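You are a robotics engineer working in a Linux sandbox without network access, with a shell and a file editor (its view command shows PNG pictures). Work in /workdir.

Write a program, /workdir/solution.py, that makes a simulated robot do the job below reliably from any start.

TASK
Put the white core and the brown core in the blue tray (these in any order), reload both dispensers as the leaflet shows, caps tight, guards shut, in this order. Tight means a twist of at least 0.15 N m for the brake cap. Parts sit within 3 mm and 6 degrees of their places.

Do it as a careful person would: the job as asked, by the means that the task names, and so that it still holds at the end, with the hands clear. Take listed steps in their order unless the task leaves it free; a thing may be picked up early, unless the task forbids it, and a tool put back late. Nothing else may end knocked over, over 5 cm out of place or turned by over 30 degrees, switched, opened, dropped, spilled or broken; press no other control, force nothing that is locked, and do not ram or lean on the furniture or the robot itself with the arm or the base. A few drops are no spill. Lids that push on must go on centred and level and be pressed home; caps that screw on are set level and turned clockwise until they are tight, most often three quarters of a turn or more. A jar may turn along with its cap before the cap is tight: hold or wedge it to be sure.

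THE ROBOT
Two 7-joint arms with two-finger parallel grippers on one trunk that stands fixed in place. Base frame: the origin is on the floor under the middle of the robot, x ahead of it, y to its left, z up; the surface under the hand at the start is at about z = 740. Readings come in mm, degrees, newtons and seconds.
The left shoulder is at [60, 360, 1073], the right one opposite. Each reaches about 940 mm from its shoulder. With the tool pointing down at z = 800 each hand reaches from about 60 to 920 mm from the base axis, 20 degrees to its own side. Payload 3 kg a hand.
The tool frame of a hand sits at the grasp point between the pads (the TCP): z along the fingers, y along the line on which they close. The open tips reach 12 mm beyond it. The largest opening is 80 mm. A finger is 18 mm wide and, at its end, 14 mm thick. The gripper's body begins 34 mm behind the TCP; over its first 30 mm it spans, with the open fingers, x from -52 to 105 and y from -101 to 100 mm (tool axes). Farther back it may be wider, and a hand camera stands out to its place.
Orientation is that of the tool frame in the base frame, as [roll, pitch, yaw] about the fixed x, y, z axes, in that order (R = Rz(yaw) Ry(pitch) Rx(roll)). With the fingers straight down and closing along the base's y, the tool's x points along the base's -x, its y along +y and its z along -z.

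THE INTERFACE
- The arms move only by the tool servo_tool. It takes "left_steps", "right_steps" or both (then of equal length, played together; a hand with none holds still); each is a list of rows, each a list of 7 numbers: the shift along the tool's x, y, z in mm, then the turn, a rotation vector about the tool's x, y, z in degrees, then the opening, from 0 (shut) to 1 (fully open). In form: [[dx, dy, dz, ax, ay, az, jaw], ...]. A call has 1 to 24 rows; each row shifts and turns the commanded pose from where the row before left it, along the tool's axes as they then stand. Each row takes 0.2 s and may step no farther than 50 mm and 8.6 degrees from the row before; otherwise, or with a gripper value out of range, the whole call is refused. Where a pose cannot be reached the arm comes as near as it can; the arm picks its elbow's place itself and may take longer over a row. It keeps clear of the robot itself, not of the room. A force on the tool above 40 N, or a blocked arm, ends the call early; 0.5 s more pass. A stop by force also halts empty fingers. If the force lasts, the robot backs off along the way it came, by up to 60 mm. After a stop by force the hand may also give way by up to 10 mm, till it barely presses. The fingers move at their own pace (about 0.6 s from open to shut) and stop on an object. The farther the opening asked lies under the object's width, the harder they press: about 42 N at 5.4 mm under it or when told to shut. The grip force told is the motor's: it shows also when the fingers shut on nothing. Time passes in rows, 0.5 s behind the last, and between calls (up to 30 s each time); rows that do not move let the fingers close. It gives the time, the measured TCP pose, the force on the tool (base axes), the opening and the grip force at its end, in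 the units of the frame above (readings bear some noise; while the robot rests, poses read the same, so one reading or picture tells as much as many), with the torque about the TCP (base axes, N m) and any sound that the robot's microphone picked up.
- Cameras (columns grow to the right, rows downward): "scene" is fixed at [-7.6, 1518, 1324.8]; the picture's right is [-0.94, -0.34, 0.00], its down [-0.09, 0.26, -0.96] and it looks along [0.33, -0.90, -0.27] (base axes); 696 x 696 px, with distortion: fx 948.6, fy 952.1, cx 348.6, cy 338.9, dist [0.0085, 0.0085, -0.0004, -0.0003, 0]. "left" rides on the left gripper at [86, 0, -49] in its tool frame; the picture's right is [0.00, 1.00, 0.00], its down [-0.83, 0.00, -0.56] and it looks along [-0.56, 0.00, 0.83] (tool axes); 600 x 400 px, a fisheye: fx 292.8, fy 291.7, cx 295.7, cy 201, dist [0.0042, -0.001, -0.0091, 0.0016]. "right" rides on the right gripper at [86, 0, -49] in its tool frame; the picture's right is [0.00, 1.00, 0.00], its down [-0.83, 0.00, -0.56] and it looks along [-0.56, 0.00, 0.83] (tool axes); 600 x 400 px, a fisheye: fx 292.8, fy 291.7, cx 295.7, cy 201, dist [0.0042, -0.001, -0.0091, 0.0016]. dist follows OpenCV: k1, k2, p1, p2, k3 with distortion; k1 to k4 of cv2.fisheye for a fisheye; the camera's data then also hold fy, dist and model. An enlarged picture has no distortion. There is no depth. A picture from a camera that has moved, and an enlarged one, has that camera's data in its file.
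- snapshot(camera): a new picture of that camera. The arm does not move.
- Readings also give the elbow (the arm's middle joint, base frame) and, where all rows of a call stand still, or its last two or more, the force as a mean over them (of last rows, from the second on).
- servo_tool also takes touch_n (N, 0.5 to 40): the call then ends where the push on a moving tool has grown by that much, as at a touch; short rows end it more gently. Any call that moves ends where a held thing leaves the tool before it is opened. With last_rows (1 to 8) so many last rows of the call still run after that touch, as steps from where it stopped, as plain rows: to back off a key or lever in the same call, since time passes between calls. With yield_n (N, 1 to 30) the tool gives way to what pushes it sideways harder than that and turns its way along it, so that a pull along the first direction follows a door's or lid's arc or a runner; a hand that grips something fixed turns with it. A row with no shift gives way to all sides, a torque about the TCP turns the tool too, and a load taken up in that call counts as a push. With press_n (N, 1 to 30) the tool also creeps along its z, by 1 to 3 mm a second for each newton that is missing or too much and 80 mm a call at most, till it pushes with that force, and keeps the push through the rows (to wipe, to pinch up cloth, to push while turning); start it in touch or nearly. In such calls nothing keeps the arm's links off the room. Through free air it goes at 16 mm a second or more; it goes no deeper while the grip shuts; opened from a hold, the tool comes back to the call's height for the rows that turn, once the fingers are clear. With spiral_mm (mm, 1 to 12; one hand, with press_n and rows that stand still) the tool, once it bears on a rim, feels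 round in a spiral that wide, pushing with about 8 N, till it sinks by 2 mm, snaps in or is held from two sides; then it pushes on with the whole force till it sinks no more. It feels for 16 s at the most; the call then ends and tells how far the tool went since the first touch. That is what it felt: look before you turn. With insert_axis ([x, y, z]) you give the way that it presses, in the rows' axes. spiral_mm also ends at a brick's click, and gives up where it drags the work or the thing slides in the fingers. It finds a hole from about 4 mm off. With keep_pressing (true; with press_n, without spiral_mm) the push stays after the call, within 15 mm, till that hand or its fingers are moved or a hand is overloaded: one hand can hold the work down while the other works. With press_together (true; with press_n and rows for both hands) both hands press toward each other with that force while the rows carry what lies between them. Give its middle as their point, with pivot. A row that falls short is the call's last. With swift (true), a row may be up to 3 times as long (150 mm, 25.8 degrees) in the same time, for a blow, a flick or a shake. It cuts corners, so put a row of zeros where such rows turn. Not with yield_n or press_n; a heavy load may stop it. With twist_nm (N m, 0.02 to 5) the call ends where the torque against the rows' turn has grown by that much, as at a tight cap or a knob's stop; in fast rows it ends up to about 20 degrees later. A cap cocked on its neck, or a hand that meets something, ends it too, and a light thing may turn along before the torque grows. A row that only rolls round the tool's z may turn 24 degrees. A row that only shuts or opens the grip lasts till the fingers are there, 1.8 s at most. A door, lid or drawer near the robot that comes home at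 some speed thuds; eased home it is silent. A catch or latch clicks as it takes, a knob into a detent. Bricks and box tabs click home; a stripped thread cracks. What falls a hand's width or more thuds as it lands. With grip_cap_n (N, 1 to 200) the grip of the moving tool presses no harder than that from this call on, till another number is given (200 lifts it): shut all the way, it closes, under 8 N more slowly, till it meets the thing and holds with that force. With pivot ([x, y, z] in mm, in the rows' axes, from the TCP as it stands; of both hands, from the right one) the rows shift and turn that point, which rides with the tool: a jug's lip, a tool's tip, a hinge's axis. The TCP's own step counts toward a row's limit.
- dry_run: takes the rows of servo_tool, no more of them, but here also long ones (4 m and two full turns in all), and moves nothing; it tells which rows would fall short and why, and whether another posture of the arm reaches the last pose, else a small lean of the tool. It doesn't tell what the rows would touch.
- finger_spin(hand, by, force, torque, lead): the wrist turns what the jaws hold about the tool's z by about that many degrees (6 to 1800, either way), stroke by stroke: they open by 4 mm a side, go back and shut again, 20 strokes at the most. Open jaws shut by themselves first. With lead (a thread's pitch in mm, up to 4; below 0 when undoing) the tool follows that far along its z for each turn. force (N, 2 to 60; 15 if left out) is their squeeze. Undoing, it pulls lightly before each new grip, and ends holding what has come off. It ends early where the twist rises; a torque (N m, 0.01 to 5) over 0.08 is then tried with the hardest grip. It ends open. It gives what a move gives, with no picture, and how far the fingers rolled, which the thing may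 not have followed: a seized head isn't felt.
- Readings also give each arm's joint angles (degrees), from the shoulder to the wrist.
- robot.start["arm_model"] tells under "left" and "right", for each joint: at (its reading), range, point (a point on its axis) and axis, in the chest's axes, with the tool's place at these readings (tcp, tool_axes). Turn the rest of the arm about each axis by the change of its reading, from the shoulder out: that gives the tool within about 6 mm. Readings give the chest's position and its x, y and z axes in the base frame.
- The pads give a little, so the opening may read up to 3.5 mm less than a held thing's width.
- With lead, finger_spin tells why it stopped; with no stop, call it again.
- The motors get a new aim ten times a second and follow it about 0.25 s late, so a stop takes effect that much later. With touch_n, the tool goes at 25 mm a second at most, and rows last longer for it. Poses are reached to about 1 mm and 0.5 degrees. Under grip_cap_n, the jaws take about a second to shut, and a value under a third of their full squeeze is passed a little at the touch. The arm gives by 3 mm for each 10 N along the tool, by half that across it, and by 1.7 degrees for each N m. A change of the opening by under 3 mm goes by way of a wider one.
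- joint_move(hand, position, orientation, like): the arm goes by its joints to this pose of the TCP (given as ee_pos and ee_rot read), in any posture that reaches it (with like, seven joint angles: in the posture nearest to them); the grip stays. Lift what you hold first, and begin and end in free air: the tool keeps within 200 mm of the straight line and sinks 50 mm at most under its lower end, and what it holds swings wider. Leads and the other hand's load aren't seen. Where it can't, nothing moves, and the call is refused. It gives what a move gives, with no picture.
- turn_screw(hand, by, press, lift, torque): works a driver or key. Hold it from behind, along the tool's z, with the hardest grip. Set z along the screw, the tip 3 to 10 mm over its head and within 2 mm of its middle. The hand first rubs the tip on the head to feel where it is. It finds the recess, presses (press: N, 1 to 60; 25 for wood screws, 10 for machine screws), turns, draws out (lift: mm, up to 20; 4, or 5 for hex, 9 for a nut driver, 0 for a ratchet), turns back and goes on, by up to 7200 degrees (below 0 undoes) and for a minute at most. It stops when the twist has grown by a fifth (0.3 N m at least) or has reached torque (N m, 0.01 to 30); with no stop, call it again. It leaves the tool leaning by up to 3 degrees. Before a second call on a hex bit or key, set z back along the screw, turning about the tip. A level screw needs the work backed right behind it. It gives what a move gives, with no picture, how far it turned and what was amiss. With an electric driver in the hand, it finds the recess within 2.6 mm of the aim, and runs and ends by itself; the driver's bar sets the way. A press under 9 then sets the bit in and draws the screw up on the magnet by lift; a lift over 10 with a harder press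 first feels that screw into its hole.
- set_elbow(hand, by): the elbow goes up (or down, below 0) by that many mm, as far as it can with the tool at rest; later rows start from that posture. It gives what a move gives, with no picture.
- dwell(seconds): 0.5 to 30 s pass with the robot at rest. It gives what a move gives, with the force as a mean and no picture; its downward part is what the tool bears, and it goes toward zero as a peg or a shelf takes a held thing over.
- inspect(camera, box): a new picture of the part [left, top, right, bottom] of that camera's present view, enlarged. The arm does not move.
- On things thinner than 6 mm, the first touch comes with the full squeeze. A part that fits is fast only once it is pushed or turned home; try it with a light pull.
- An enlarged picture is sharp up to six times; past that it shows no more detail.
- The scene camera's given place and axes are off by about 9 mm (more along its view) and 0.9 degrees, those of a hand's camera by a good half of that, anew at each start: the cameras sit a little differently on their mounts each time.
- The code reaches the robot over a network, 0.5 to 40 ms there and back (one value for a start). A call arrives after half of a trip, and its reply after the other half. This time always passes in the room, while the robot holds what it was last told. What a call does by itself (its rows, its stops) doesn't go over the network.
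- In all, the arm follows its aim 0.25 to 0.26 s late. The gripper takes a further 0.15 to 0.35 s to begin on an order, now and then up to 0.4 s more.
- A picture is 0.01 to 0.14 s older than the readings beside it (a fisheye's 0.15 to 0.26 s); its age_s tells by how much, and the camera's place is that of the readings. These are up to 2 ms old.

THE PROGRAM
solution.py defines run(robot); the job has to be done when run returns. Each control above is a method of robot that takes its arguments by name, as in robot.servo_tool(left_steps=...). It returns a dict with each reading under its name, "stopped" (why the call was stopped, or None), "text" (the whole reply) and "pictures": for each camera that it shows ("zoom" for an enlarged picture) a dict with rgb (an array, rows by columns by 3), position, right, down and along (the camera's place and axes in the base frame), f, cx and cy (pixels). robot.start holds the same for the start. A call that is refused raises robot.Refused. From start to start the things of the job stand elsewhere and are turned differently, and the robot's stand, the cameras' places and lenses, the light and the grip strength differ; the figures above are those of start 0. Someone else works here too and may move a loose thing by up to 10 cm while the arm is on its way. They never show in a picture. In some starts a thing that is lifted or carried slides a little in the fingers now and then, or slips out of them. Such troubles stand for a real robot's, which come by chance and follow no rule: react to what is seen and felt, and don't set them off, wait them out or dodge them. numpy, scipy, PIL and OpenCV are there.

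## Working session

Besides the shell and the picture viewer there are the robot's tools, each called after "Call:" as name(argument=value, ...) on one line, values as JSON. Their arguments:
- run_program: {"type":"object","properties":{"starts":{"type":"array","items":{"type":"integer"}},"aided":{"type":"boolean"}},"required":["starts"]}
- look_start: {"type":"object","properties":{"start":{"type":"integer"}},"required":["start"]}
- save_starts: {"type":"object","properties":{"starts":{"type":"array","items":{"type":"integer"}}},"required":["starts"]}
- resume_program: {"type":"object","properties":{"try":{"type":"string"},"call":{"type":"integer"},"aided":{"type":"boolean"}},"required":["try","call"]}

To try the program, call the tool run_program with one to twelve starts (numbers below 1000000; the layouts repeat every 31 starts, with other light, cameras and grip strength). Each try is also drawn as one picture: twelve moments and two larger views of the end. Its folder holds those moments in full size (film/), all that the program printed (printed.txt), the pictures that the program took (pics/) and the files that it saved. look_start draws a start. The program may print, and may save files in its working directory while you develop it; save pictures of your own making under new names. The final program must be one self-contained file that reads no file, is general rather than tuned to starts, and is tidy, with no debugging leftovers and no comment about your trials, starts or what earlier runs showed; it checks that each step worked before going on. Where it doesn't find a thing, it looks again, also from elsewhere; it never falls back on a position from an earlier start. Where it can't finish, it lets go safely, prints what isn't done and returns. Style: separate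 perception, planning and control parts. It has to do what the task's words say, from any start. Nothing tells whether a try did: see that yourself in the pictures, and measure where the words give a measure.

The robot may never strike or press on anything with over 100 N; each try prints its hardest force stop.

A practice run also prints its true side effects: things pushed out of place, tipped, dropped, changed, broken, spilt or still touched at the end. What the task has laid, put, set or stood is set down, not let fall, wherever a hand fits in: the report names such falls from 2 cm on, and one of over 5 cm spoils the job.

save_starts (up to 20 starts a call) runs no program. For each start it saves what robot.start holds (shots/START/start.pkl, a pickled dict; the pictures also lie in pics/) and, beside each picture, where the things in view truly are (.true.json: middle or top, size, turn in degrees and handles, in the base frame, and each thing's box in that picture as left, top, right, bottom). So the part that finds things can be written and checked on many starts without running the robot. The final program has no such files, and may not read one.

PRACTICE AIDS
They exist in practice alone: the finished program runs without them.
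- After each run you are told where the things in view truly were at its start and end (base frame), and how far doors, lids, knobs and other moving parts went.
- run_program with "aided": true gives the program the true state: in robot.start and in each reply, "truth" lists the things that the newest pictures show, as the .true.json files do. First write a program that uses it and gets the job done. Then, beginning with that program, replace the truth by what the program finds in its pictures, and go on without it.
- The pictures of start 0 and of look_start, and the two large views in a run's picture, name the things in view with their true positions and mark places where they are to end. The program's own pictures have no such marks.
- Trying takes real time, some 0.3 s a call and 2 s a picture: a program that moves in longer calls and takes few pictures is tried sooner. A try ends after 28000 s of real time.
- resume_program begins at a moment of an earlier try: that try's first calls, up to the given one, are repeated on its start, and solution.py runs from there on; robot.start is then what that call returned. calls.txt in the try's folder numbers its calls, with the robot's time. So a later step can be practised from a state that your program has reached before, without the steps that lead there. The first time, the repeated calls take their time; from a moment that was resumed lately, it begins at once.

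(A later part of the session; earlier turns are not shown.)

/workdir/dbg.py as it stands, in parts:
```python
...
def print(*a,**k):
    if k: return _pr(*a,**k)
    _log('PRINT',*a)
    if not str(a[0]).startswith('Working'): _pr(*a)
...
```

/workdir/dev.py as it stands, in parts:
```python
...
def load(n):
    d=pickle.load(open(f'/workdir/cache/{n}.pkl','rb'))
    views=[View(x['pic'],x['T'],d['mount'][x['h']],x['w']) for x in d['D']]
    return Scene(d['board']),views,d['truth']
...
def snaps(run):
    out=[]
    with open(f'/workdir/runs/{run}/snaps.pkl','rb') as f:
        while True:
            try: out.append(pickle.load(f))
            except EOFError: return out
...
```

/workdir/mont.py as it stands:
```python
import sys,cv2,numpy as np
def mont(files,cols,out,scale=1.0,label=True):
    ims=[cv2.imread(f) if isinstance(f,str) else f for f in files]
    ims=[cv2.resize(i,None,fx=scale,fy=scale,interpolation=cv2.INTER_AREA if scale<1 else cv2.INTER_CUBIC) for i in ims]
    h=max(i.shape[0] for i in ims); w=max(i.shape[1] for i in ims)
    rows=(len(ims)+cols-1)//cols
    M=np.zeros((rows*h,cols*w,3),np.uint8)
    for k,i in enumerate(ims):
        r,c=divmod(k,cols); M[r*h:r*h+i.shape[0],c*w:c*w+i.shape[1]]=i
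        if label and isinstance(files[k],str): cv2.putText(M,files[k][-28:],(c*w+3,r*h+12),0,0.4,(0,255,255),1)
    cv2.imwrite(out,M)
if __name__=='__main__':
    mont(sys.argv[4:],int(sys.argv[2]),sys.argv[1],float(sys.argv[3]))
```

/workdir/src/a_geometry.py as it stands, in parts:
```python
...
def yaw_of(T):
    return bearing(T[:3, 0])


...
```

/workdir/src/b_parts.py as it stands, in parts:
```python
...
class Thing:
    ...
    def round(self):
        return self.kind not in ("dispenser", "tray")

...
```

```bash
cd /workdir && cat src/j_work.py
```

```text
# ======================================================================== skills

CAP_TORQUE = 0.3  # N m; twice what counts as tight
CAP_STROKE, CAP_THREAD = 190.0, 1150.0  # degrees in one stroke and from loose to tight
GUARD_PUSHED, GUARD_SHUT = 4.0, 10.0
# Where to feel for the way in, away from the camera and across it: a picture tells the first less well.
PROBES = ((0, 0), (1.4, 0), (-1.4, 0), (0, 1.4), (0, -1.4), (2.8, 0), (-2.8, 0))


class Worker:
    """Looks, picks, places, screws and pushes with the rig, and keeps the scene up to date."""

    def __init__(self, rig):
        self.rig, self.scene = rig, None
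        self.reaches = [arm.reach for arm in rig.arms]

    # ---- getting about

    def trust_reach(self):
        for reach in self.reaches:
            reach.caution = 0.0

    def go(self, arm, T):
        route = plan_route(arm.reach, Relief.around(self.scene), arm.aim, T, arm.points())
        arm.move(*route, step=45.0 if arm.load is None else 28.0)

    def park(self, arm):
        aside = pose((380, 480 * arm.reach.side, self.scene.table_z + 290), pointing_down(0))
        if distance(arm.pose, aside) > 20:
            self.go(arm, aside)
        if arm.wound and arm.load is None:
            arm.unwind()

    def travel(self, arm, T):
        self.park(self.rig.other(arm))
        if arm.wound and arm.load is None:
            self.park(arm)
        self.go(arm, T)

    def hover(self, arm, T):
        """Go to a safe height straight over a tool pose."""
        height = safe_height(Relief.around(self.scene), T, arm.points())
        self.travel(arm, raised(T, max(height - T[2, 3], 30)))

    # ---- looking

    def snapshot(self, arm):
        if arm.load is not None:
            self.scene.move(arm.load, arm.pose @ arm.in_hand)
        return arm.snapshot()

    def look(self, arm, point, span, yaw, lean=10):
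        """A list with a view of this point from `span` away, or an empty one if the arm cannot get one."""
        T = plan_look(arm.reach, Relief.around(self.scene), point, span, yaw, lean, arm.points())
        if T is None:
            return []
        self.travel(arm, T)
        return [self.snapshot(arm)]

    def overview(self, arm, spots):
        """Views from high over the arm's side of the table; spots are (x, y, yaw, lean) in the board's frame."""
        views = []
        for x, y, yaw, lean in spots:
            R = pointing_down(yaw, lean)
            T = pose(apply(self.scene.board, (x, y, 320)) - R @ CAMERA_MOUNT[:3, 3], R)
            if arm.reach.spare(T) > 0:
                self.travel(arm, T)
                views.append(self.snapshot(arm))
        return views

    def survey(self, spots):
        return [view for arm in self.rig.arms for view in self.overview(arm, spots[arm.side])]

    def get_bearings(self):
        """Find the board, fit the cameras' mounts on it, and find the loose things."""
        for x, y in ((520, 190), (620, 170), (420, 260)):
            first = []
            for arm in self.rig.arms:
                arm.move(pose((x, y * arm.reach.side, TABLE_Z + 280), pointing_down(0)))
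                first.append([arm.snapshot()])
            board = find_board(sum(first, []))
            if board is not None:
                break
        else:
            raise Lost("the board with the nests is not to be seen")
        self.scene, wide = Scene(board), []
        for arm, views in zip(self.rig.arms, first):
            side = arm.reach.side
            for yaw, lean in ((-80, 0), (-165, -5), (-45, -20), (0, 20), (60, -5)):
                views += self.look(arm, apply(board, (30, 95 + 25 * side, 0)), 270, yaw * side, lean)
            wide.append(self.overview(arm, OVERVIEWS[0][arm.side]))
        fit, mounts = calibrate(first, board)
        if fit.share < ENOUGH:
            raise Lost("the cameras do not agree on the board")
        self.scene.board = fit.pose
        for arm, mount, views in zip(self.rig.arms, mounts, wide):
            arm.mount = mount
            for view in views:
                view.pose = view.tool @ mount
        views = sum(first + wide, [])
        update_scene(self.scene, views, self.scene.things)
        if missing := [thing for thing in self.scene.things if thing.pose is None]:
            update_scene(self.scene, views + self.survey(OVERVIEWS[1]), missing)

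    def nearer_arm(self, point):
        holding = [arm for arm in self.rig.arms if arm.load is not None]
        return min(holding or self.rig.arms, key=lambda arm: gap_xy(arm.reach.shoulder, point))

    def search(self, thing):
        """Find a thing that is not known: about where it was last, then all over the table."""
        if thing.pose is None and thing.last_pose is not None:
            point = np.array([*thing.middle(thing.last_pose)[:2], self.scene.table_z + 20])
            arm = self.nearer_arm(point)
            if arm.load is None:
                arm.opening = FULL_OPENING
            middle = arm.reach.middle_yaw(pose(point, pointing_down(0)))
            views = sum((self.look(arm, point, 290, middle + turn) for turn in (-100, 0, 100)), [])
            if views:
                update_scene(self.scene, views, [thing])
        for spots in OVERVIEWS:
            if thing.pose is None:
                update_scene(self.scene, self.survey(spots), [thing])
        if thing.pose is None:
            raise Lost(f"{thing} is nowhere to be seen")

    def find_strays(self):
        """Find what has been lost from sight, so that nothing is moved or set down blindly."""
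        for thing in self.scene.things:
            if thing.last_pose is not None:
                self.search(thing)

    def check(self, arm, thing):
        """Look at a thing that has just been handled, and at what carries it."""
        both = [t for t in (thing, thing.base) if t is not None]
        point = np.mean([t.middle() for t in both], axis=0)
        views = self.look(arm, point, 210, tool_yaw(arm.aim)) or [self.snapshot(arm)]
        update_scene(self.scene, views, both, settling=[thing])

    # ---- picking

    def reach_for(self, thing, plan):
        """Bring the open fingers round a thing after a last look from above; returns the arm and its grip's pose."""
        arm, aside = self.rig.arm_of(plan.reach), pose((0, plan.aside, 0))
        before = {t: t.pose for t in self.scene.things if t.pose is not None}
        arm.opening = plan.opening
        self.hover(arm, plan.pose @ aside)
        update_scene(self.scene, [self.snapshot(arm)], [thing])
        if thing.pose is None or any(gap_xy(t.middle(), t.middle(was)) > 8 for t, was in before.items()):
            raise Trouble("things are not where they were")
        motion = thing.motion_since(before[thing])
        if np.linalg.norm(rotvec(motion[:3, :3])) > 10:
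            raise Trouble("it has turned")
        T = motion @ plan.pose @ aside
        arm.settle(raised(T, arm.aim[2, 3] - T[2, 3] - 3))
        if arm.feel(T) and arm.pose[2, 3] > T[2, 3] + 3:
            raise Trouble("the fingers met something on the way down")
        return arm, motion @ plan.pose

    def pick(self, thing, plan):
        """Take a thing and lift it; returns the arm that holds it."""
        try:
            if plan is None:
                raise Trouble("no hand can get at it")
            arm, T = self.reach_for(thing, plan)
            arm.take(thing, T)
        except Trouble:
            thing.pose = None  # calls for a new look
            raise
        arm.lift(45)
        return arm

    def pick_upright(self, thing, goal):
        """Take a thing with a grip that gets it to its goal, or else to a place from which another grip can."""
        relief = Relief.around(self.scene, thing)
        return self.pick(thing, plan_pick(self.reaches, relief, thing, goal)
                         or plan_pick(self.reaches, relief, thing, self.waiting_place(thing)))

    def pick_lying(self, roller):
        """Take a lying roller with one hand and pass it, end on, to the other."""
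        giver = self.pick(roller, plan_pick_lying(self.reaches, Relief.around(self.scene, roller), roller))
        taker = self.rig.other(giver)
        show, take = plan_handover(self.scene, giver.reach, giver.in_hand)
        self.travel(giver, raised(show, 3))
        giver.settle(show)
        taker.opening = GRIPS["roller"].opening + 6
        self.go(taker, take @ pose((0, 0, -110)))
        taker.move(take @ pose((0, 0, -35)), step=20.0)
        try:
            if taker.feel(take) and distance(taker.pose, take) > 4:
                raise Trouble("the hands did not meet")
            held = giver.pose @ giver.in_hand
            self.scene.move(roller, held @ END_OVER_END if held[:3, 2] @ take[:3, 2] > 0 else held)
            taker.take(roller, take)
        except Trouble:
            taker.move(take @ pose((0, 0, -110)), step=20.0)
            raise
        giver.release()
        roller.held = True
        giver.move(giver.aim @ pose((0, 0, -90)), step=15.0)
        return taker

    # ---- placing

    def waiting_place(self, thing):
        """Somewhere for a thing to stand meanwhile, clear of the nests."""
        nests = [solid for colour in NEST_Y for solid in nest_solids(self.scene, colour)]
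        places = free_places(self.scene, Relief.around(self.scene, thing), self.reaches, thing, nests)
        return Goal("a free place", None, places, 0.0, 10.0)

    def sight(self, arm, goal, T):
        """Before the tool goes to pose T: see how the load sits in the fingers and where its goal is."""
        thing, target = arm.load, apply(T @ arm.in_hand, UP * goal.entry)
        for turn in (0, 90, -90):
            views = self.look(arm, target, 160, tool_yaw(T) + turn, tool_lean(T)) or [self.snapshot(arm)]
            fit = fit_in_hand(self.scene, thing, views[0])
            if fit.share > ENOUGH:
                break
        else:
            raise Trouble("it hangs askew in the fingers")
        arm.in_hand = inv(views[0].tool) @ fit.pose
        self.scene.move(thing, fit.pose)
        update_scene(self.scene, views, [goal.base])
        if goal.base is not None:
            self.search(goal.base)
            if goal.base.goal is not None and not goal.base.done:
                raise Trouble(f"{goal.base} has left its nest")

    def set_down(self, arm, goal):
        """Seat the arm's load at a goal and let go; False if the arm cannot get it there."""
        def placing():
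            return plan_placing(arm.reach, Relief.around(self.scene), thing, goal, inv(arm.in_hand))

        thing = arm.load
        for _ in range(3):
            if (plan := placing()) is None:
                return False
            self.sight(arm, goal, plan.pose)
            if (plan := placing()) is None:
                return False
            self.hover(arm, plan.pose)
            if not arm.feel(raised(plan.pose, goal.entry + 8)) and self.lower(arm, plan, goal):
                self.scene.move(thing, plan.pose @ arm.in_hand)
                thing.base = goal.base
                arm.release()
                arm.lift(40)
                self.check(arm, thing)
                return True
        raise Trouble(f"it does not go into {goal.name}")

    def lower(self, arm, plan, goal):
        """Lower the load until it is borne, or as near to that as the fingers have room; True if it went in.

        A load that is more than half way in is not drawn out again, since that could lift what it sits on.
        """
        def short():
            return arm.pose[2, 3] - plan.pose[2, 3] - plan.above

        across, depth = unit(plan.pose[:3, 1] * [1, 1, 0]), goal.entry - plan.above
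        for away, aside in PROBES if goal.snug else PROBES[:1]:
            T = shifted(plan.pose, away * np.cross(across, UP) + aside * across)
            end = raised(T, plan.above or -9)
            arm.settle(raised(T, goal.entry + 5))
            touched = arm.feel(end, step=4.0)
            for force in (7.0, 11.0):
                if 2.5 < short() < depth - 5:
                    arm.feel(end, force=force)
            if short() < max(3, min(depth / 2, depth - 5)) and (touched or plan.above):
                return True
            arm.move(raised(T, goal.entry + 7), step=10.0)
            if not touched:
                break
        return False

    def carry(self, thing, goal):
        """Take a thing to a goal, or to a place from which it can be taken there."""
        arm = self.pick_lying(thing) if tilt_of(thing.pose) > LYING else self.pick_upright(thing, goal)
        if not (self.set_down(arm, goal) or self.set_down(arm, self.waiting_place(thing))):
            raise Trouble("there is no place for it")

    def put_aside(self, arm):
        """Lower the load onto a free place until it is borne, however it hangs in the fingers."""
        thing = arm.load
        plan = plan_placing(arm.reach, Relief.around(self.scene), thing, self.waiting_place(thing), inv(arm.in_hand))
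        if plan is not None:
            self.hover(arm, raised(plan.pose, 20))
        arm.feel(raised(arm.aim, self.scene.table_z - arm.aim[2, 3]))

    def empty_hands(self, dropped=False):
        """After trouble: let go of what is still held, which then has to be found anew."""
        for arm in self.rig.arms:
            if (thing := arm.load) is not None:
                if not dropped:
                    with suppress(Trouble):
                        self.put_aside(arm)
                self.scene.move(thing, arm.pose @ arm.in_hand)
                arm.release()
                thing.pose = None

    def stand_clear(self):
        self.empty_hands()
        for arm in self.rig.arms:
            self.park(arm)

    # ---- caps and guards

    def tighten(self, cap):
        """Screw a cap on; True once it is tight."""
        plan = plan_twist(self.reaches, Relief.around(self.scene, cap), cap)
        if plan is None:
            raise Trouble("no hand can turn it")
        arm, T = self.reach_for(cap, plan)
        tight = any(self.stroke(arm, cap, T) for _ in range(10))
        arm.lift(40)
        if tight:
            self.scene.move(cap, cap.base.pose @ flat(0, 0, CAP_DOWN))
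        return tight

    def stroke(self, arm, cap, T):
        """One stroke of the wrist about the tool pose T; True if the cap is tight after it.

        The grip is light, so that it slips before it can wrench the dispenser out of its nest.
        """
        first, last = (T @ pose(R=rot("z", angle)) for angle in (-CAP_STROKE / 2, CAP_STROKE / 2))
        arm.move(pose(T[:3, 3], arm.aim[:3, :3]), first)
        arm.pinch("cap", LIGHT_SQUEEZE)
        try:
            resists = arm.twist(last)
            if resists and cap.turned < CAP_THREAD / 2:
                arm.twist(first)  # too early: it may be cocked, and turning it back lets it drop level
            cap.turned += arm.reach.unwound_yaw(first) - arm.reach.unwound_yaw(arm.pose)
            return cap.turned > (CAP_THREAD / 2 if resists else CAP_THREAD + CAP_STROKE) and arm.wrench(CAP_TORQUE)
        finally:
            arm.fingers(GRIPS["cap"].opening)
            arm.aim = arm.pose

    def look_at_guard(self, dispenser):
        """True if a new picture shows the guard shut."""
        arm = self.nearer_arm(dispenser.middle())
        views = self.look(arm, apply(dispenser.pose, (55, -45, 30)), 250, tool_yaw(arm.aim)) or [self.snapshot(arm)]
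        update_scene(self.scene, views, [dispenser])
        self.search(dispenser)
        angle = guard_angle(dispenser, views)
        dispenser.guard = dispenser.guard if angle is None else angle
        return angle is not None and angle <= GUARD_SHUT

    def push_guard(self, dispenser):
        """Ease a guard shut, or part of the way if one push cannot do it."""
        for stroke in (180, 25, 10):
            if plan := plan_guard_push(self.reaches, self.scene, dispenser, max(dispenser.guard - stroke, GUARD_PUSHED)):
                break
        else:
            raise Trouble("no hand can get behind the guard")
        arm = self.rig.arm_of(plan.reach)
        arm.opening = 0.0
        self.hover(arm, plan.poses[0])
        if arm.feel(plan.poses[0]):
            raise Trouble("the fingers met something on the way down")
        arm.feel(*plan.poses[1:], force=6.0, rests=False)
        reached = int(np.argmin([distance(T, arm.pose) for T in plan.poses]))
        arm.move(plan.poses[max(reached - 6, 0)], step=5.0)


# ======================================================================== the job

ROLL_FOR = {"teal": "red", "orange": "yellow"}
GOES = 12  # at one step


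class Placing:
    """A step that brings one of some like things to a goal."""

    def __init__(self, name, choice, goal):
        self.name, self.choice, self.goal, self.thing = name, choice, goal, None

    def done(self):
        return self.thing is not None and self.thing.done

    def work(self, worker):
        if self.goal.base is not None:
            worker.search(self.goal.base)
        if self.thing is None:
            seat = self.goal.seats_now()[0]
            self.thing = min((t for t in self.choice if t.goal is None),
                             key=lambda t: np.inf if t.pose is None else distance(t.pose, seat))
            self.thing.goal = self.goal
        worker.search(self.thing)
        if self.done():
            return
        in_the_way = in_nest(worker.scene, self.thing) if self.thing.kind == "dispenser" else []
        if in_the_way:
            worker.carry(in_the_way[0], worker.waiting_place(in_the_way[0]))
        else:
            worker.carry(self.thing, self.goal)


class Tightening:
    def __init__(self, name, placing):
        self.name, self.placing, self.tight = name, placing, False

    def done(self):
        return self.tight

    def work(self, worker):
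        self.tight = worker.tighten(self.placing.thing)


class Shutting:
    def __init__(self, name, dispenser):
        self.name, self.dispenser, self.shut = name, dispenser, False

    def done(self):
        return self.shut

    def work(self, worker):
        self.shut = worker.look_at_guard(self.dispenser)
        if not self.shut and self.dispenser.done:
            worker.push_guard(self.dispenser)


def job_steps(scene):
    """The cores, then the leaflet's steps in their order."""
    def mounting(what, choice, dispenser, place, seat, top, slide=0):
        goal = Goal(f"its place on the {place}", dispenser, [flat(*seat)], top - seat[2], 5, snug=True, slide=slide)
        return Placing(f"{what} onto {dispenser}", choice, goal)

    tray = Goal("the tray", scene.tray, [flat(x, 0, TRAY_FLOOR) for x in (-48, 48)], TRAY_HEIGHT - TRAY_FLOOR, 12,
                slide=8)
    steps = [Placing(f"{core} into the tray", [core], tray) for core in scene.cores]
    for d in scene.dispensers:
        steps.append(Placing(f"{d} into its nest", [d], Goal("its nest", None, [scene.nest(d.colour)], 9, 5, snug=True)))
    for d in scene.dispensers:
        steps.append(mounting("a roller", scene.rollers, d, "pin", (*PIN, SEAT_Z), PIN_TOP, slide=16))
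    for d in scene.dispensers:
        rolls = [roll for roll in scene.rolls if roll.colour == ROLL_FOR[d.colour]]
        steps.append(mounting(rolls[0], rolls, d, "hub", (0, 0, SEAT_Z), HUB_TOP))
    for d in scene.dispensers:
        steps.append(mounting("a cap", scene.caps, d, "stud", (0, 0, CAP_SEAT), STUD_TOP))
        steps.append(Tightening(f"the cap of {d} tight", steps[-1]))
    return steps + [Shutting(f"the guard of {d} shut", d) for d in scene.dispensers]


def work_through(worker, steps):
    """Always work on the first step that is not done, so that one that has come undone is mended."""
    goes, last, trouble = Counter(), None, None
    while True:
        try:
            worker.empty_hands(isinstance(trouble, Dropped))
            trouble = None
            worker.find_strays()
            step = next((s for s in steps if not s.done()), None)
            if step is None:
                return
            if step is not last:
                print(f"Working on: {step.name}")
                worker.trust_reach()
            last = step
            goes[step] += 1
            step.work(worker)
        except Trouble as met:
            print(f"Trouble: {met}")
            trouble = met
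            goes[Trouble] += 1
        if goes[last] > GOES or goes[Trouble] > 4 * GOES:
            raise Lost("too many tries came to nothing")


def run(robot):
    worker, steps = Worker(Rig(robot)), []
    try:
        worker.get_bearings()
        steps = job_steps(worker.scene)
        work_through(worker, steps)
        print("All done.")
    except (Trouble, Lost) as trouble:
        print(f"Stopped: {trouble}. Not done:", "; ".join(s.name for s in steps if not s.done()) or "the whole job")
    if worker.scene is not None:
        with suppress(Trouble):
            worker.stand_clear()
```

```bash
cd /workdir && cat dbg.py ed.py lg.sh tr.sh dev.py sim.py t40.py; ls runs | tail -30
```

```text
# ------------------------------------------------------------------ development log
import pickle as _pk, time as _tm, traceback as _tb, copy as _cp
np.set_printoptions(precision=1, suppress=True, linewidth=250)
class _D: t=0.0; truth=None; n=0; calls=0; worker=None; depth=0
def _log(*a):
    with open('log.txt','a') as f: print(f'{_D.t:6.1f} #{_D.calls:<4}'+' '*_D.depth,*a,file=f)
_NAME={'dispenser':'{} hand dispenser','core':'{} core','roll':'{} refill roll','cap':'brake cap','roller':'pressure roller','tray':'scrap tray'}
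def _err(th):
    if th.pose is None: return f'{th}: NONE'
    s=f'{th}: {th.pose[:3,3]} yaw {yaw_of(th.pose):.1f} tilt {tilt_of(th.pose):.1f}'+(f' guard {th.guard:.0f}' if th.guard is not None else '')
    c={'dispenser':(44.2,0,25),'cap':(0,0,11.5),'tray':(0,0,15),'roll':(0,0,17.5)}.get(th.kind,(0,0,18)); p=apply(th.pose,c)
    L=[t for t in _D.truth or [] if t['name']==_NAME[th.kind].format(th.colour)]
    if L:
        t=min(L,key=lambda t:gap_xy(t.get('centre',t.get('top')),p)); q=np.array(t.get('centre',t.get('top')),float)
        s+=f" | err {p-q} true tilt {t.get('tilt')}"+(f" yaw err {wrap(yaw_of(th.pose)-t['yaw']-90):.1f}" if th.kind=='dispenser' else '')
    return s
_call=Rig.call
def _c(self,control,**a):
    _D.calls+=1
    try: return _call(self,control,**a)
    finally:
        r=self.reading; _D.t=r['time']; _D.truth=r.get('truth',_D.truth)
        side=a.get('hand') or ('left' if 'left_steps' in a else 'right')
        o={k:v for k,v in a.items() if not k.endswith('steps') and k!='hand'}
        if control!='dwell': _log('.',side[0].upper(),control[:5],len(a.get(side+'_steps',[])),o or '',np.array(r[side+'_ee_pos']),np.array(r[side+'_ee_rot']),'F',np.array(r[side+'_contact_force']),'w',r[side+'_width'],'J',np.array(r[side+'_joint angles'])[:3].astype(int),r['stopped'] or '',r['text'].split('time:')[0] if control=='finger_spin' else '',*[l for l in r['text'].split('\n') if 'sound' in l.lower() or 'heard' in l.lower() or 'microphone' in l.lower()])
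Rig.call=_c
def _snap(self):
    self.rig.call('dwell',seconds=0.5); _D.calls+=1
    r=self.rig.robot.snapshot(camera=self.side); picture=r['pictures'][self.side]; _D.truth=r.get('truth',_D.truth)
    v=View(picture,self.pose,self.mount,self.width); v.n=_D.n
    sc=_D.worker.scene
    state=sc and dict(board=sc.board,things=[dict(pose=t.pose,guard=t.guard,held=t.held,done=t.done,last=t.last_pose,base=None if t.base is None else sc.things.index(t.base)) for t in sc.things])
    pic={k:x for k,x in picture.items() if k!='rgb'}; pic['png']=cv2.imencode('.png',np.asarray(picture['rgb']))[1]
    with open('snaps.pkl','ab') as f: _pk.dump(dict(pic=pic,T=self.pose,mount=self.mount,w=self.width,side=self.side,state=state,truth=r.get('truth'),t=_D.t),f)
    _log('snap',_D.n,self.side); _D.n+=1
    return v
Arm.snapshot=_snap
def _wrap(name):
    f=getattr(Worker,name)
    def g(self,*a,**k):
        _D.worker=self
        _log('>',name,*[x.side if isinstance(x,Arm) else x.name if isinstance(x,Goal) else f'[cost {x.cost:.1f} spare {x.reach.spare(x.pose):.0f} aside {x.aside}]' if isinstance(x,Plan) and hasattr(x,'reach') else f'[cost {x.cost:.1f} {x.pose[:3,3]} above {x.above}]' if isinstance(x,Plan) else x[:3,3] if isinstance(x,np.ndarray) and x.shape==(4,4) else x for x in a]); _D.depth+=1
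        try:
            r=f(self,*a,**k)
            if isinstance(r,bool): _log('=',name,r)
            return r
        except (Trouble,Lost) as e: _log('!',name,type(e).__name__,e); raise
        finally: _D.depth-=1
    setattr(Worker,name,g)
for _n in 'get_bearings carry pick pick_lying set_down lower put_aside empty_hands tighten push_guard look_at_guard'.split():
    if hasattr(Worker,_n): _wrap(_n)
_us=update_scene
def update_scene(scene,views,wanted=(),**k):
    t0=_tm.process_time(); was={t:t.pose for t in scene.things}
    r=_us(scene,views,wanted,**k)
    for t in scene.things:
        if t in wanted or (t.pose is not was[t]): _log('see' if t in wanted else 'SEE-OTHER',_err(t),'' if t.pose is None or was[t] is None else f'moved {t.pose[:3,3]-was[t][:3,3]}')
    if _tm.process_time()-t0>3: _log('cpu',round(_tm.process_time()-t0,1))
    return r
_fih=fit_in_hand
def fit_in_hand(scene,thing,*a):
    f=_fih(scene,thing,*a)
    if f.pose is not None:
        th=_cp.copy(thing); th.pose=f.pose
        _log(f'in hand share {f.share:.2f} n {f.count} moved',f.pose[:3,3]-thing.pose[:3,3],_err(th))
    else: _log('in hand: no fit')
    return f
_ga=guard_angle
def guard_angle(d,views):
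    r=_ga(d,views); _log('guard',d,r and round(r,1)); return r
_pr=print
def print(*a,**k):
    if k: return _pr(*a,**k)
    _log('PRINT',*a)
    if not str(a[0]).startswith('Working'): _pr(*a)
_run=run
def run(robot):
    _D.truth=robot.start.get('truth')
    try: _run(robot)
    except Exception: _log(_tb.format_exc()); raise
    finally: _log('end'); print('time',round(_D.t),'calls',_D.calls,'pictures',_D.n)
def sub(f,a,b,n=1):
    f='/workdir/'+f; s=open(f).read(); assert s.count(a)>=1,(f,a); open(f,'w').write(s.replace(a,b) if n==0 else s.replace(a,b,n))
def between(f,a,b,new):
    f='/workdir/'+f; s=open(f).read(); i=s.index(a); j=s.index(b,i) if b else len(s); open(f,'w').write(s[:i]+new+s[j:])
A,B,C,D,E,F,G,H,I,J=['src/'+n+'.py' for n in 'a_geometry b_parts c_view d_edges e_looks f_find g_plan h_moves i_control j_work'.split()]
#!/bin/sh
# lg.sh RUN FROM TO : compact log between two call numbers
awk -v a=$2 -v b=$3 '{n=substr($2,2)+0} n>=a && n<=b' /workdir/runs/$1/log.txt | sed "s/the force on the tool changed by as much as was asked/TOUCH/; s/; the commanded pose is now the measured one//; s/stopped in row/row/; s/(right hand)://; s/(left hand)://; s/{'touch_n': \(.*\)\.0}/t\1/; s/, 'insert_axis': [^}]*//; s/servo //; s/  */ /g" | cut -c1-${4:-230}
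#!/bin/sh
# tr.sh RUN PATTERN BEFORE AFTER [k] : log round the k-th match, without plain moves
n=$(grep "$2" /workdir/runs/$1/log.txt | sed -n "${5:-1}p" | sed 's/^[^#]*#\([0-9]*\).*/\1/')
/workdir/lg.sh $1 $((n-$3)) $((n+$4)) 200 | grep -v "^ *[0-9.]* #[0-9]* *\. [LR] [0-9]* \[" | grep -v "guard the\|empty\| ! \|snap \|cpu" | sed 's/ the commanded pose.*//; s/^ *[0-9.]* //; s/true tilt/tt/'
import glob,pickle,json,sys
for f in sorted(glob.glob('/workdir/src/*.py')): exec(compile(open(f).read(),f,'exec'))
np.set_printoptions(precision=2,suppress=True,linewidth=200)
from mont import mont
def save(name,rgb): cv2.imwrite('/workdir/v/'+name,np.clip(rgb,0,255).astype(np.uint8)[...,::-1])
def bgr(rgb): return np.ascontiguousarray(np.clip(rgb,0,255).astype(np.uint8)[...,::-1])
def loadpic(path):
    d=json.load(open(path.replace('.png','.json'))); d['rgb']=cv2.imread(path)[...,::-1].copy(); return d
def grid(t,every=10,T=None):
    im=bgr(t.rgb); lo=t.low
    for k in (0,1):
        a=np.ceil(lo[k]/every)*every
        while (a-lo[k])/t.step<im.shape[k]:
            i=int(round((a-lo[k])/t.step))
            if k==0: im[i,::4]=255; cv2.putText(im,str(int(a)),(0,i),0,0.35,(0,255,255),1)
            else: im[::4,i]=255; cv2.putText(im,str(int(a)),(i,10),0,0.35,(0,255,255),1)
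            a+=every
    return im
def draw(view,model,T,scale=1,reach=4):
    im=cv2.resize(bgr(view.rgb),None,fx=scale,fy=scale,interpolation=cv2.INTER_CUBIC)
    for e in model(T,view):
        if not len(e.points): continue
        px=view.project(apply(T,e.points)); ok=view.shows(apply(T,e.points))
        for u in px[ok]: cv2.circle(im,tuple(int(v) for v in np.round(((u+.5)*scale-.5)*8)),5,(255,0,255),-1,cv2.LINE_AA,3)
    return im
def freefit(views,modelf,x0,slack,place,camera=None,reaches=(14,10,6,4,3,3)):
    """fit including shape parameters: modelf(x,T,view,ref) -> edges; re-evaluated with frozen topology by finite differences"""
    x=np.array(x0,float); slack=np.array(slack,float)
    for reach in reaches:
        M=[]
        for v in views:
            if camera: v.pose=camera(x,v)
            T=place(x,v)
            for verts_f,kind,cue in modelf(v):
                V=verts_f(x)
                if kind=='hull':
                    idx=cv2.convexHull(v.project(apply(T,V)).astype(np.float32),clockwise=True,returnPoints=False)[:,0]; closed=True
                else: idx=np.arange(len(V)); closed=kind=='loop'
                I,J,F=[],[],[]
                for a,b in zip(idx if closed else idx[:-1],np.roll(idx,-1)):
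                    L=np.linalg.norm(V[b]-V[a]); n=max(1,int(L/2))
                    for f in (np.linspace(.7,L-.7,n)/L if n>1 else [.5]): I.append(a);J.append(b);F.append(f)
                I,J,F=np.array(I),np.array(J),np.array(F)[:,None]
                P=V[I]*(1-F)+V[J]*F
                p,u,n,_=find_edges(v,T,Edges(P,P+.2*unit(V[J]-V[I]),cue),reach)
                if not len(p): continue
                k=np.argmin(np.linalg.norm(p[:,None]-P[None],axis=-1),1)
                M.append((v,verts_f,I[k],J[k],F[k],u,n))
        def res(y):
            out=[];cache={};cc={}
            for v,vf,I,J,F,u,n in M:
                if vf not in cache: cache[vf]=vf(y)
                if id(v) not in cc: cc[id(v)]=(place(y,v),camera(y,v) if camera else None)
                V=cache[vf]; T,c=cc[id(v)]
                out.append(((v.project(apply(T,V[I]*(1-F)+V[J]*F),c)-u)*n).sum(1))
            return np.concatenate(out)
        x=least_squares(lambda y:np.r_[res(y),(y-x0)/slack],x,loss='cauchy',f_scale=max(.6,reach/5),x_scale=slack,max_nfev=40).x
        r=res(x); print(reach,len(r),np.median(np.abs(r)),(np.abs(r)<1.3).mean())
    if camera:
        for v in views: v.pose=camera(x,v)
    return x

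def given(p): return pose(p['position'],np.array([p['right'],p['down'],p['along']]).T)
def load(n):
    d=pickle.load(open(f'/workdir/cache/{n}.pkl','rb'))
    views=[View(x['pic'],x['T'],d['mount'][x['h']],x['w']) for x in d['D']]
    return Scene(d['board']),views,d['truth']
ALL=sorted(int(f.split('/')[-1][:-4]) for f in glob.glob('/workdir/cache/*.pkl'))
def true_poses(truth,table=740.0):
    """name -> list of poses in my frames"""
    out={}; by={}
    for t in truth: by.setdefault(t['name'],[]).append(t)
    for c,core in (('orange','white'),('teal','brown')):
        if c+' hand dispenser' in by and core+' core' in by:
            d=by[c+' hand dispenser'][0]; k=by[core+' core'][0]
            out[c+' dispenser']=[flat(*k['centre'][:2],d['foot_top_z'][0],d['yaw']+90)]
        if core+' core' in by: k=by[core+' core'][0]; out[core+' core']=[flat(*k['centre'][:2],k['foot_top_z'][0])]
    for c in('red','yellow'): out[c+' roll']=[flat(*k['centre'][:2],k['foot_top_z'][0]) for k in by.get(c+' refill roll',[])]
    out['grey cap']=[flat(*k['centre'][:2],k['foot_top_z'][0]) for k in by.get('brake cap',[])]
    out['blue tray']=[flat(*k['top'][:2],740,k['yaw']) for k in by.get('scrap tray',[])]
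    out['black roller']=[pose(np.array(k['centre'])-UP*18) for k in by.get('pressure roller',[])]
    return out
def crop(view,model,T,p,rad,size=400,reach=3):
    u=view.project(p); h=rad/view.pixel_size(p); k=size/(2*h)
    M=np.array([[k,0,size/2-k*u[0]],[0,k,size/2-k*u[1]]])
    im=cv2.warpAffine(bgr(view.rgb),M,(size,size),flags=cv2.INTER_CUBIC)
    for e in model(T,view):
        if not len(e.points): continue
        P=apply(T,e.points)
        for q in view.project(P)[view.shows(P)]: cv2.circle(im,tuple(int(v) for v in np.round((M@[*q,1])*8)),7,(255,0,255),-1,cv2.LINE_AA,3)
        for q in find_edges(view,T,e,reach)[1]: cv2.circle(im,tuple(int(v) for v in np.round((M@[*q,1])*8)),5,(0,255,255),-1,cv2.LINE_AA,3)
    return im
def model_of(sc,th,T): return partial(sc.covers(th,T).trim,partial(part_edges,th))
def snaps(run):
    out=[]
    with open(f'/workdir/runs/{run}/snaps.pkl','rb') as f:
        while True:
            try: out.append(pickle.load(f))
            except EOFError: return out
def view_of(s,mount=None):
    p=dict(s['pic']); p['rgb']=cv2.imdecode(p['png'],1); return View(p,s['T'],s['mount'] if mount is None else mount,s['w'])
def scene_of(s):
    sc=Scene(s['state']['board'])
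    for t,d in zip(sc.things,s['state']['things']):
        t.pose,t.guard,t.held=d['pose'],d['guard'],d['held']; t.last_pose=d.get('last',t.pose); t.base=None if d['base'] is None else sc.things[d['base']]
    return sc
def first_views(run):
    S=snaps(run); L=open(f'/workdir/runs/{run}/log.txt').read().split('\n')
    n=sum('snap ' in l for l in L[:next(i for i,l in enumerate(L) if ' see ' in l)])
    mount={s['side']:s['mount'] for s in S[n:]}
    return Scene(S[n]['state']['board']),[view_of(s,mount[s['side']]) for s in S[:n]],S
"""offline planning check on the true layouts: things are teleported"""
from dev import *
from t11 import truth_scene
import time,os
def board_of(n,st):
    f=f'cache/board{n}.npy'
    if not os.path.exists(f):
        vs=[View(st['pictures'][h],pose(st[h+'_ee_pos'],rot('xyz',st[h+'_ee_rot'])),CAMERA_MOUNT,80) for h in('left','right')]
        np.save(f,find_board(vs))
    b=np.load(f); return flat(43+50*round((b[0,3]-43)/50),15+50*round((b[1,3]-15)/50),752.2)
class R:
    class Refused(Exception): pass
class Dry(Worker):
    log=[]
    def say(s,*a): s.log.append(' '.join(str(x) for x in a))
    def chk(s,arm,T,entry=None):
        rel=Relief.around(s.scene); pts=hand_points(25) if arm.load is None else np.vstack([hand_points(25),skin_points(arm.load.solids(arm.in_hand))])
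        if entry is not None:
            L=plan_look(arm.reach,rel,apply(T@arm.in_hand,UP*entry),160,tool_yaw(T),tool_lean(T),pts)
            if L is None: s.say('NOLOOK')
            else:
                if abs(tool_lean(L)-tool_lean(T))>1: s.say(f'tip{tool_lean(L)-tool_lean(T):.0f}')
                try: s.rt(arm,rel,L,pts); arm.aim=L
                except Trouble: s.say('NOROUTE1')
        h=safe_height(rel,T,pts)
        H=raised(T,max(h-T[2,3],30))
        if rel.at_sill(apply(H,pts)): s.say('SILL')
        if h-T[2,3]>125: s.say(f'HIGH{h-T[2,3]:.0f}')
        if arm.reach.spare(H)<-3: s.say('HOVERSHORT')
        try: s.rt(arm,rel,H,pts)
        except Trouble: s.say('NOROUTE')
        arm.aim=H
    def rt(s,arm,rel,T,pts):
        c=plan_route(arm.reach,rel,arm.aim,T,pts)
        P=[q for a,b in zip(c,c[1:]) for q in arm.reach.line(a,b,12,5)]+c
        if any(rel.at_sill(apply(q,pts)) for q in P): s.say('ROUTESILL')
        g=sum(rel.grazes(apply(q,pts)) for q in P)
        if g: s.say(f'graze{g}')
        sh=min(arm.reach.spare(q) for q in P)
        if sh<-8: s.say(f'ROUTESHORT{sh:.0f}')
    def search(s,t): assert t.pose is not None
    def pick(s,th,plan):
        if plan is None: raise Lost('no pick')
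        arm=s.rig.arm_of(plan.reach); T=plan.pose; arm.opening=plan.opening; s.chk(arm,T@pose((0,plan.aside,0)))
        arm.load=th; arm.in_hand=inv(T)@th.pose; th.held=True
        s.say(f'[{arm.side[0].upper()} {th.colour[0]}{th.kind[:3]} l{tilt_of(T@pose(R=rot("x",180))):.0f}'+(f' as{plan.aside}' if plan.aside else '')+(f' sp{plan.reach.spare(T):.0f}' if plan.reach.spare(T)<10 else '')); return arm
    def pick_lying(s,th):
        plan=plan_pick_lying(s.reaches,Relief.around(s.scene,th),th); g=s.pick(th,plan); s.say(f'lying {plan.cost:.0f}'); t=s.rig.other(g)
        show,take=plan_handover(s.scene,g.reach,g.in_hand); assert g.reach.spare(show)>0 and t.reach.spare(take)>0
        P=show@g.in_hand
        if P[:3,2]@take[:3,2]>0: P=P@END_OVER_END
        g.load=None; t.load=th; t.in_hand=inv(take)@P; return t
    def set_down(s,arm,goal):
        th=arm.load
        plan=plan_placing(arm.reach,Relief.around(s.scene),th,goal,inv(arm.in_hand))
        if plan is None: return False
        s.chk(arm,plan.pose,goal.entry)
        th.held=False; s.scene.move(th,plan.pose@arm.in_hand); th.guard=th.guard and 72; th.base=goal.base; arm.load=None;
        s.say(f'{"" if goal.name!="a free place" else "via "+str(apply(inv(s.scene.board),th.pose[:3,3]).round()[:2].astype(int))}'+(f' FALL{plan.above}' if plan.above else '')+f' c{plan.cost:.0f}]'); return True
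    def empty_hands(s,*a): pass
    def tighten(s,cap):
        p=plan_twist(s.reaches,Relief.around(s.scene,cap),cap); s.say(f'tw{p.reach.side:+.0f} sp{p.reach.spare(p.pose):.0f}'); return True
    def look_at_guard(s,d): return d.guard<=10
    def push_guard(s,d):
        p=plan_guard_push(s.reaches,s.scene,d,4)
        if p: s.say(f'g{p.reach.side:+.0f} c{p.cost:.0f}'); d.guard=4; return
        p=plan_guard_push(s.reaches,s.scene,d,d.guard-25) or plan_guard_push(s.reaches,s.scene,d,d.guard-10)
        if not p: s.say('NOGUARD',d.guard); d.guard-=6; return
        s.say(f'part{p.reach.side:+.0f} c{p.cost:.0f}'); d.guard-=25
import dev
dev.print=lambda *a,**k: None if str(a[0]).startswith('Working') else __builtins__['print'](*a,**k) if isinstance(__builtins__,dict) else __builtins__.print(*a,**k)
for n in [int(a) for a in sys.argv[1:]]:
    t0=time.time(); st,tr=truth_scene(n); P=true_poses(tr); R.start=st; w=Dry(Rig(R)); w.log=[]; sc=w.scene=Scene(board_of(n,st)); used={}
    for th in sc.things:
        k=f'{th.colour} {th.kind}'; sc.move(th,P[k][used.get(k,0)]); used[k]=used.get(k,0)+1
    for th,t in zip(sc.rollers,[t for t in tr if t['name']=='pressure roller']):
        if t['tilt']>5: sc.move(th,pose(t['centre'],rot('z',t['yaw']+90)@rot('y',t['tilt']))@pose((0,0,-18)))
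    try:
        work_through(w,job_steps(sc))
    except (Trouble,Lost) as e: w.say('FAIL',e)
    print(n,sc.board[:2,3],' '.join(w.log).replace('  ',' '),round(time.time()-t0),flush=True)
from t28 import *
def after_drop(run,k=-1):
    L=open(f'runs/{run}/log.txt').read().split('\n'); i=[i for i,l in enumerate(L) if 'DROP' in l][k]
    return [int(re.search(r'snap (\d+)',l)[1]) for l in L[i:] if 'snap' in l]
if __name__=='__main__':
    rows=[]
    for run in sys.argv[1:]:
        S=snaps(run); rows.append(np.hstack([cv2.resize(bgr(view_of(S[i]).rgb),None,fx=.7,fy=.7,interpolation=cv2.INTER_AREA) for i in after_drop(run)[:4]]))
    cv2.imwrite('v/a.png',np.vstack(rows))
033_start1
033_start2
033_start20
033_start21
033_start25
033_start4
033_start5
033_start6
033_start7
033_start9
034_start0
034_start14
034_start17
034_start2
034_start20
034_start3
034_start30
034_start4
034_start5
034_start6
035_start6
036_start6
037_start11
037_start12
037_start13
037_start15
037_start16
037_start18
037_start6
037_start8
```

```bash
cd /workdir && ls shots/0 shots/0/pics | head -30; python - <<'E'
import json,glob
for f in sorted(glob.glob('shots/0/pics/*.true.json'))[:3]:
    d=json.load(open(f)); print(f, type(d))
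    for t in (d if isinstance(d,list) else d.get('things',d)): print('  ',json.dumps(t)[:260])
    break
E
ls runs/037_start11; tail -5 runs/037_start11/printed.txt
```

```text
shots/0:
pics
start.pkl

shots/0/pics:
000_left.json
000_left.png
000_left.true.json
000_right.json
000_right.png
000_right.true.json
000_scene.json
000_scene.png
000_scene.true.json
shots/0/pics/000_left.true.json <class 'dict'>
   {"name": "white core", "centre": [520.0, 263.0, 770.0], "size": [85.0, 85.0, 36.0], "yaw": -128.0, "tilt": 0, "foot_top_z": [752.0, 788.0], "box": [321, 72, 399, 149]}
   {"name": "scrap tray", "top": [644.0, -443.0, 744.0], "size": [209.0, 109.0], "yaw": -86.0}
   {"name": "brown core", "centre": [441.0, -454.0, 770.0], "size": [85.0, 85.0, 36.0], "yaw": -81.0, "tilt": 0, "foot_top_z": [752.0, 788.0], "box": [-28, 84, -5, 136]}
   {"name": "orange hand dispenser", "centre": [496.0, 302.0, 770.0], "size": [88.0, 178.0, 61.0], "yaw": 32.0, "tilt": 0, "foot_top_z": [740.0, 801.0], "box": [320, 55, 468, 149]}
   {"name": "pressure roller", "centre": [562.0, 32.0, 748.0], "size": [17.0, 17.0, 36.0], "yaw": 88.0, "tilt": 90, "foot_top_z": [737.0, 759.0], "box": [175, 124, 192, 152]}
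   {"name": "yellow refill roll", "centre": [504.0, -150.0, 757.0], "size": [120.0, 120.0, 35.0], "yaw": 90.0, "tilt": 0, "foot_top_z": [740.0, 775.0], "box": [33, 64, 116, 161]}
   {"name": "teal hand dispenser", "centre": [434.0, -409.0, 770.0], "size": [88.0, 178.0, 61.0], "yaw": 9.0, "tilt": 0, "foot_top_z": [740.0, 801.0], "box": [-28, 69, 15, 133]}
   {"name": "pressure roller", "centre": [459.0, -239.0, 772.0], "size": [17.0, 17.0, 36.0], "yaw": -68.0, "tilt": 0, "foot_top_z": [754.0, 790.0], "box": [14, 91, 37, 111]}
   {"name": "red refill roll", "centre": [485.0, 11.0, 757.0], "size": [120.0, 120.0, 35.0], "yaw": -81.0, "tilt": 0, "foot_top_z": [740.0, 775.0], "box": [105, 33, 210, 140]}
   {"name": "brake cap", "centre": [823.0, 240.0, 751.0], "size": [86.0, 86.0, 23.0], "yaw": 174.0, "tilt": 0, "foot_top_z": [740.0, 763.0], "box": [301, 251, 347, 283]}
   {"name": "brake cap", "centre": [684.0, 218.0, 751.0], "size": [86.0, 86.0, 23.0], "yaw": 122.0, "tilt": 0, "foot_top_z": [740.0, 763.0], "box": [288, 183, 342, 228]}
   {"name": "teal hand dispenser guard", "centre": [506.0, -345.0, 770.0], "handles": [[566.0, -352.0, 772.0]], "moves": "turns", "axis": [0.0, 0.0, 1.0], "pivot": [446.0, -360.0, 765.0], "now": 70.0, "shut_open": [14.0, 70.0], "box": [-25, 87, 28, 175]}
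   {"name": "blue tray", "centre": [644.0, -443.0, 755.0], "size": [215.0, 115.0, 30.0], "yaw": -86.0, "tilt": 0, "foot_top_z": [740.0, 770.0], "box": [-22, 160, 46, 223]}
   {"name": "orange hand dispenser guard", "centre": [539.0, 389.0, 770.0], "handles": [[596.0, 405.0, 772.0]], "moves": "turns", "axis": [0.0, 0.0, 1.0], "pivot": [489.0, 352.0, 765.0], "now": 70.0, "shut_open": [14.0, 70.0], "box": [419, 80, 459, 179]}
   {"name": "leaflet", "centre": [890.0, -83.0, 873.0], "size": [420.0, 193.0, 265.0], "yaw": -90.0, "tilt": 0, "foot_top_z": [740.0, 1005.0], "box": [35, 243, 273, 423]}
calls.txt
film
film.png
log.txt
pics
printed.txt
snaps.pkl
solution.py
Trouble: emulated drop of the white core
Trouble: things are not where they were
All done.
time 997 calls 502 pictures 72
```

```bash
cd /workdir && cat > t41.py <<'E'
from dev import *
for run in sys.argv[1:]:
    S=snaps(run); print(run,'board',S[-1]['state']['board'][:3,3],round(yaw_of(S[-1]['state']['board']),2))
    last={}
    for i,s in enumerate(S):
        for t in s['truth'] or []:
            if 'dispenser' in t['name'] and 'hand' in t['name']:
                c=np.array(t.get('centre',t.get('top')))
                k=t['name']
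                if k not in last or np.abs(c-last[k][0]).max()>0.3 or abs(t['yaw']-last[k][1])>0.3:
                    last[k]=(c,t['yaw'])
                    if abs(t['yaw']+90)<6: print('  ',i,round(s['t']),k,c,t['yaw'],t.get('tilt'))
E
export OMP_NUM_THREADS=1 OPENBLAS_NUM_THREADS=1; python t41.py 037_start11 037_start12 037_start13 037_start15
```

```text
037_start11 board [643.1  -84.78 752.03] 0.05Traceback (most recent call last):
  File "/workdir/t41.py", line 11, in <module>
    last[k]=(c,t['yaw'])
               ~^^^^^^^
KeyError: 'yaw'
```

```bash
cd /workdir && sed -i "s/if 'dispenser' in t\['name'\] and 'hand' in t\['name'\]:/if t['name'].endswith('hand dispenser'):/" t41.py; export OMP_NUM_THREADS=1 OPENBLAS_NUM_THREADS=1; python t41.py 037_start11 037_start12 037_start13 037_start15; python - <<'E'
import json,glob
d=json.load(open('/workdir/shots/0/pics/000_scene.true.json'))
print(d.keys())
for k in d:
    if k!='things': print(k,json.dumps(d[k])[:2500])
E
```

```text
037_start11 board [643.1  -84.78 752.03] 0.05
   39 375 teal hand dispenser [655. -84. 852.] -90.0 0
   40 392 teal hand dispenser [689. -84. 782.] -90.0 0
   45 453 orange hand dispenser [657. 106. 852.] -90.0 0
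   46 467 orange hand dispenser [687. 106. 782.] -90.0 0
   49 506 teal hand dispenser [690. -85. 782.] -90.0 0
   52 543 orange hand dispenser [689. 105. 782.] -90.0 0
   62 697 teal hand dispenser [691. -85. 782.] -91.0 0
   68 943 orange hand dispenser [690. 105. 782.] -91.0 0
037_start12 board [693.04  15.06 752.23] -0.03
   42 389 teal hand dispenser [707.  15. 853.] -90.0 0
   43 403 teal hand dispenser [738.  15. 782.] -90.0 0
   45 429 orange hand dispenser [708. 206. 854.] -90.0 0
   46 444 orange hand dispenser [739. 206. 782.] -90.0 0
   49 498 teal hand dispenser [741.  14. 782.] -91.0 0
   50 533 teal hand dispenser [741.  15. 782.] -90.0 0
   62 655 orange hand dispenser [738. 205. 782.] -89.0 0
   74 858 teal hand dispenser [741.  14. 782.] -91.0 0
   76 888 orange hand dispenser [738. 206. 782.] -90.0 0
   78 998 orange hand dispenser [740. 205. 782.] -91.0 0
037_start13 board [543.07 -84.85 751.94] 0.04
   25 213 teal hand dispenser [643. -85. 882.] -90.0 5
   26 228 teal hand dispenser [589. -85. 782.] -90.0 0
   31 288 orange hand dispenser [555. 106. 855.] -90.0 0
   32 303 orange hand dispenser [588. 106. 782.] -90.0 0
   49 496 teal hand dispenser [590. -86. 782.] -91.0 0
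   67 616 orange hand dispenser [583. 104. 786.] -87.0 3
   67 616 teal hand dispenser [588. -87. 784.] -90.0 3
   71 661 teal hand dispenser [588. -86. 782.] -90.0 0
   79 765 orange hand dispenser [588. 105. 782.] -88.0 0
   82 806 teal hand dispenser [589. -86. 782.] -90.0 0
   84 928 teal hand dispenser [589. -85. 782.] -91.0 0
   86 957 orange hand dispenser [588. 106. 782.] -90.0 0
   88 1097 orange hand dispenser [589. 105. 782.] -91.0 0
037_start15 board [693.1  -84.77 752.56] 0.01
   35 323 teal hand dispenser [771. -85. 853.] -90.0 0
   36 341 teal hand dispenser [738. -90. 788.] -95.0 4
   46 432 teal hand dispenser [707. -84. 852.] -90.0 1
   47 446 teal hand dispenser [739. -85. 782.] -90.0 0
   52 506 orange hand dispenser [708. 107. 854.] -90.0 1
   53 522 orange hand dispenser [739. 106. 782.] -90.0 0
   56 562 teal hand dispenser [737. -85. 782.] -90.0 0
   63 648 orange hand dispenser [739. 105. 782.] -90.0 0
   66 690 teal hand dispenser [738. -84. 782.] -90.0 0
   76 809 teal hand dispenser [739. -85. 782.] -90.0 0
   78 929 teal hand dispenser [739. -85. 782.] -91.0 0
   82 1072 orange hand dispenser [740. 105. 782.] -91.0 0
dict_keys(['time_s', 'things'])
time_s 0.0
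```

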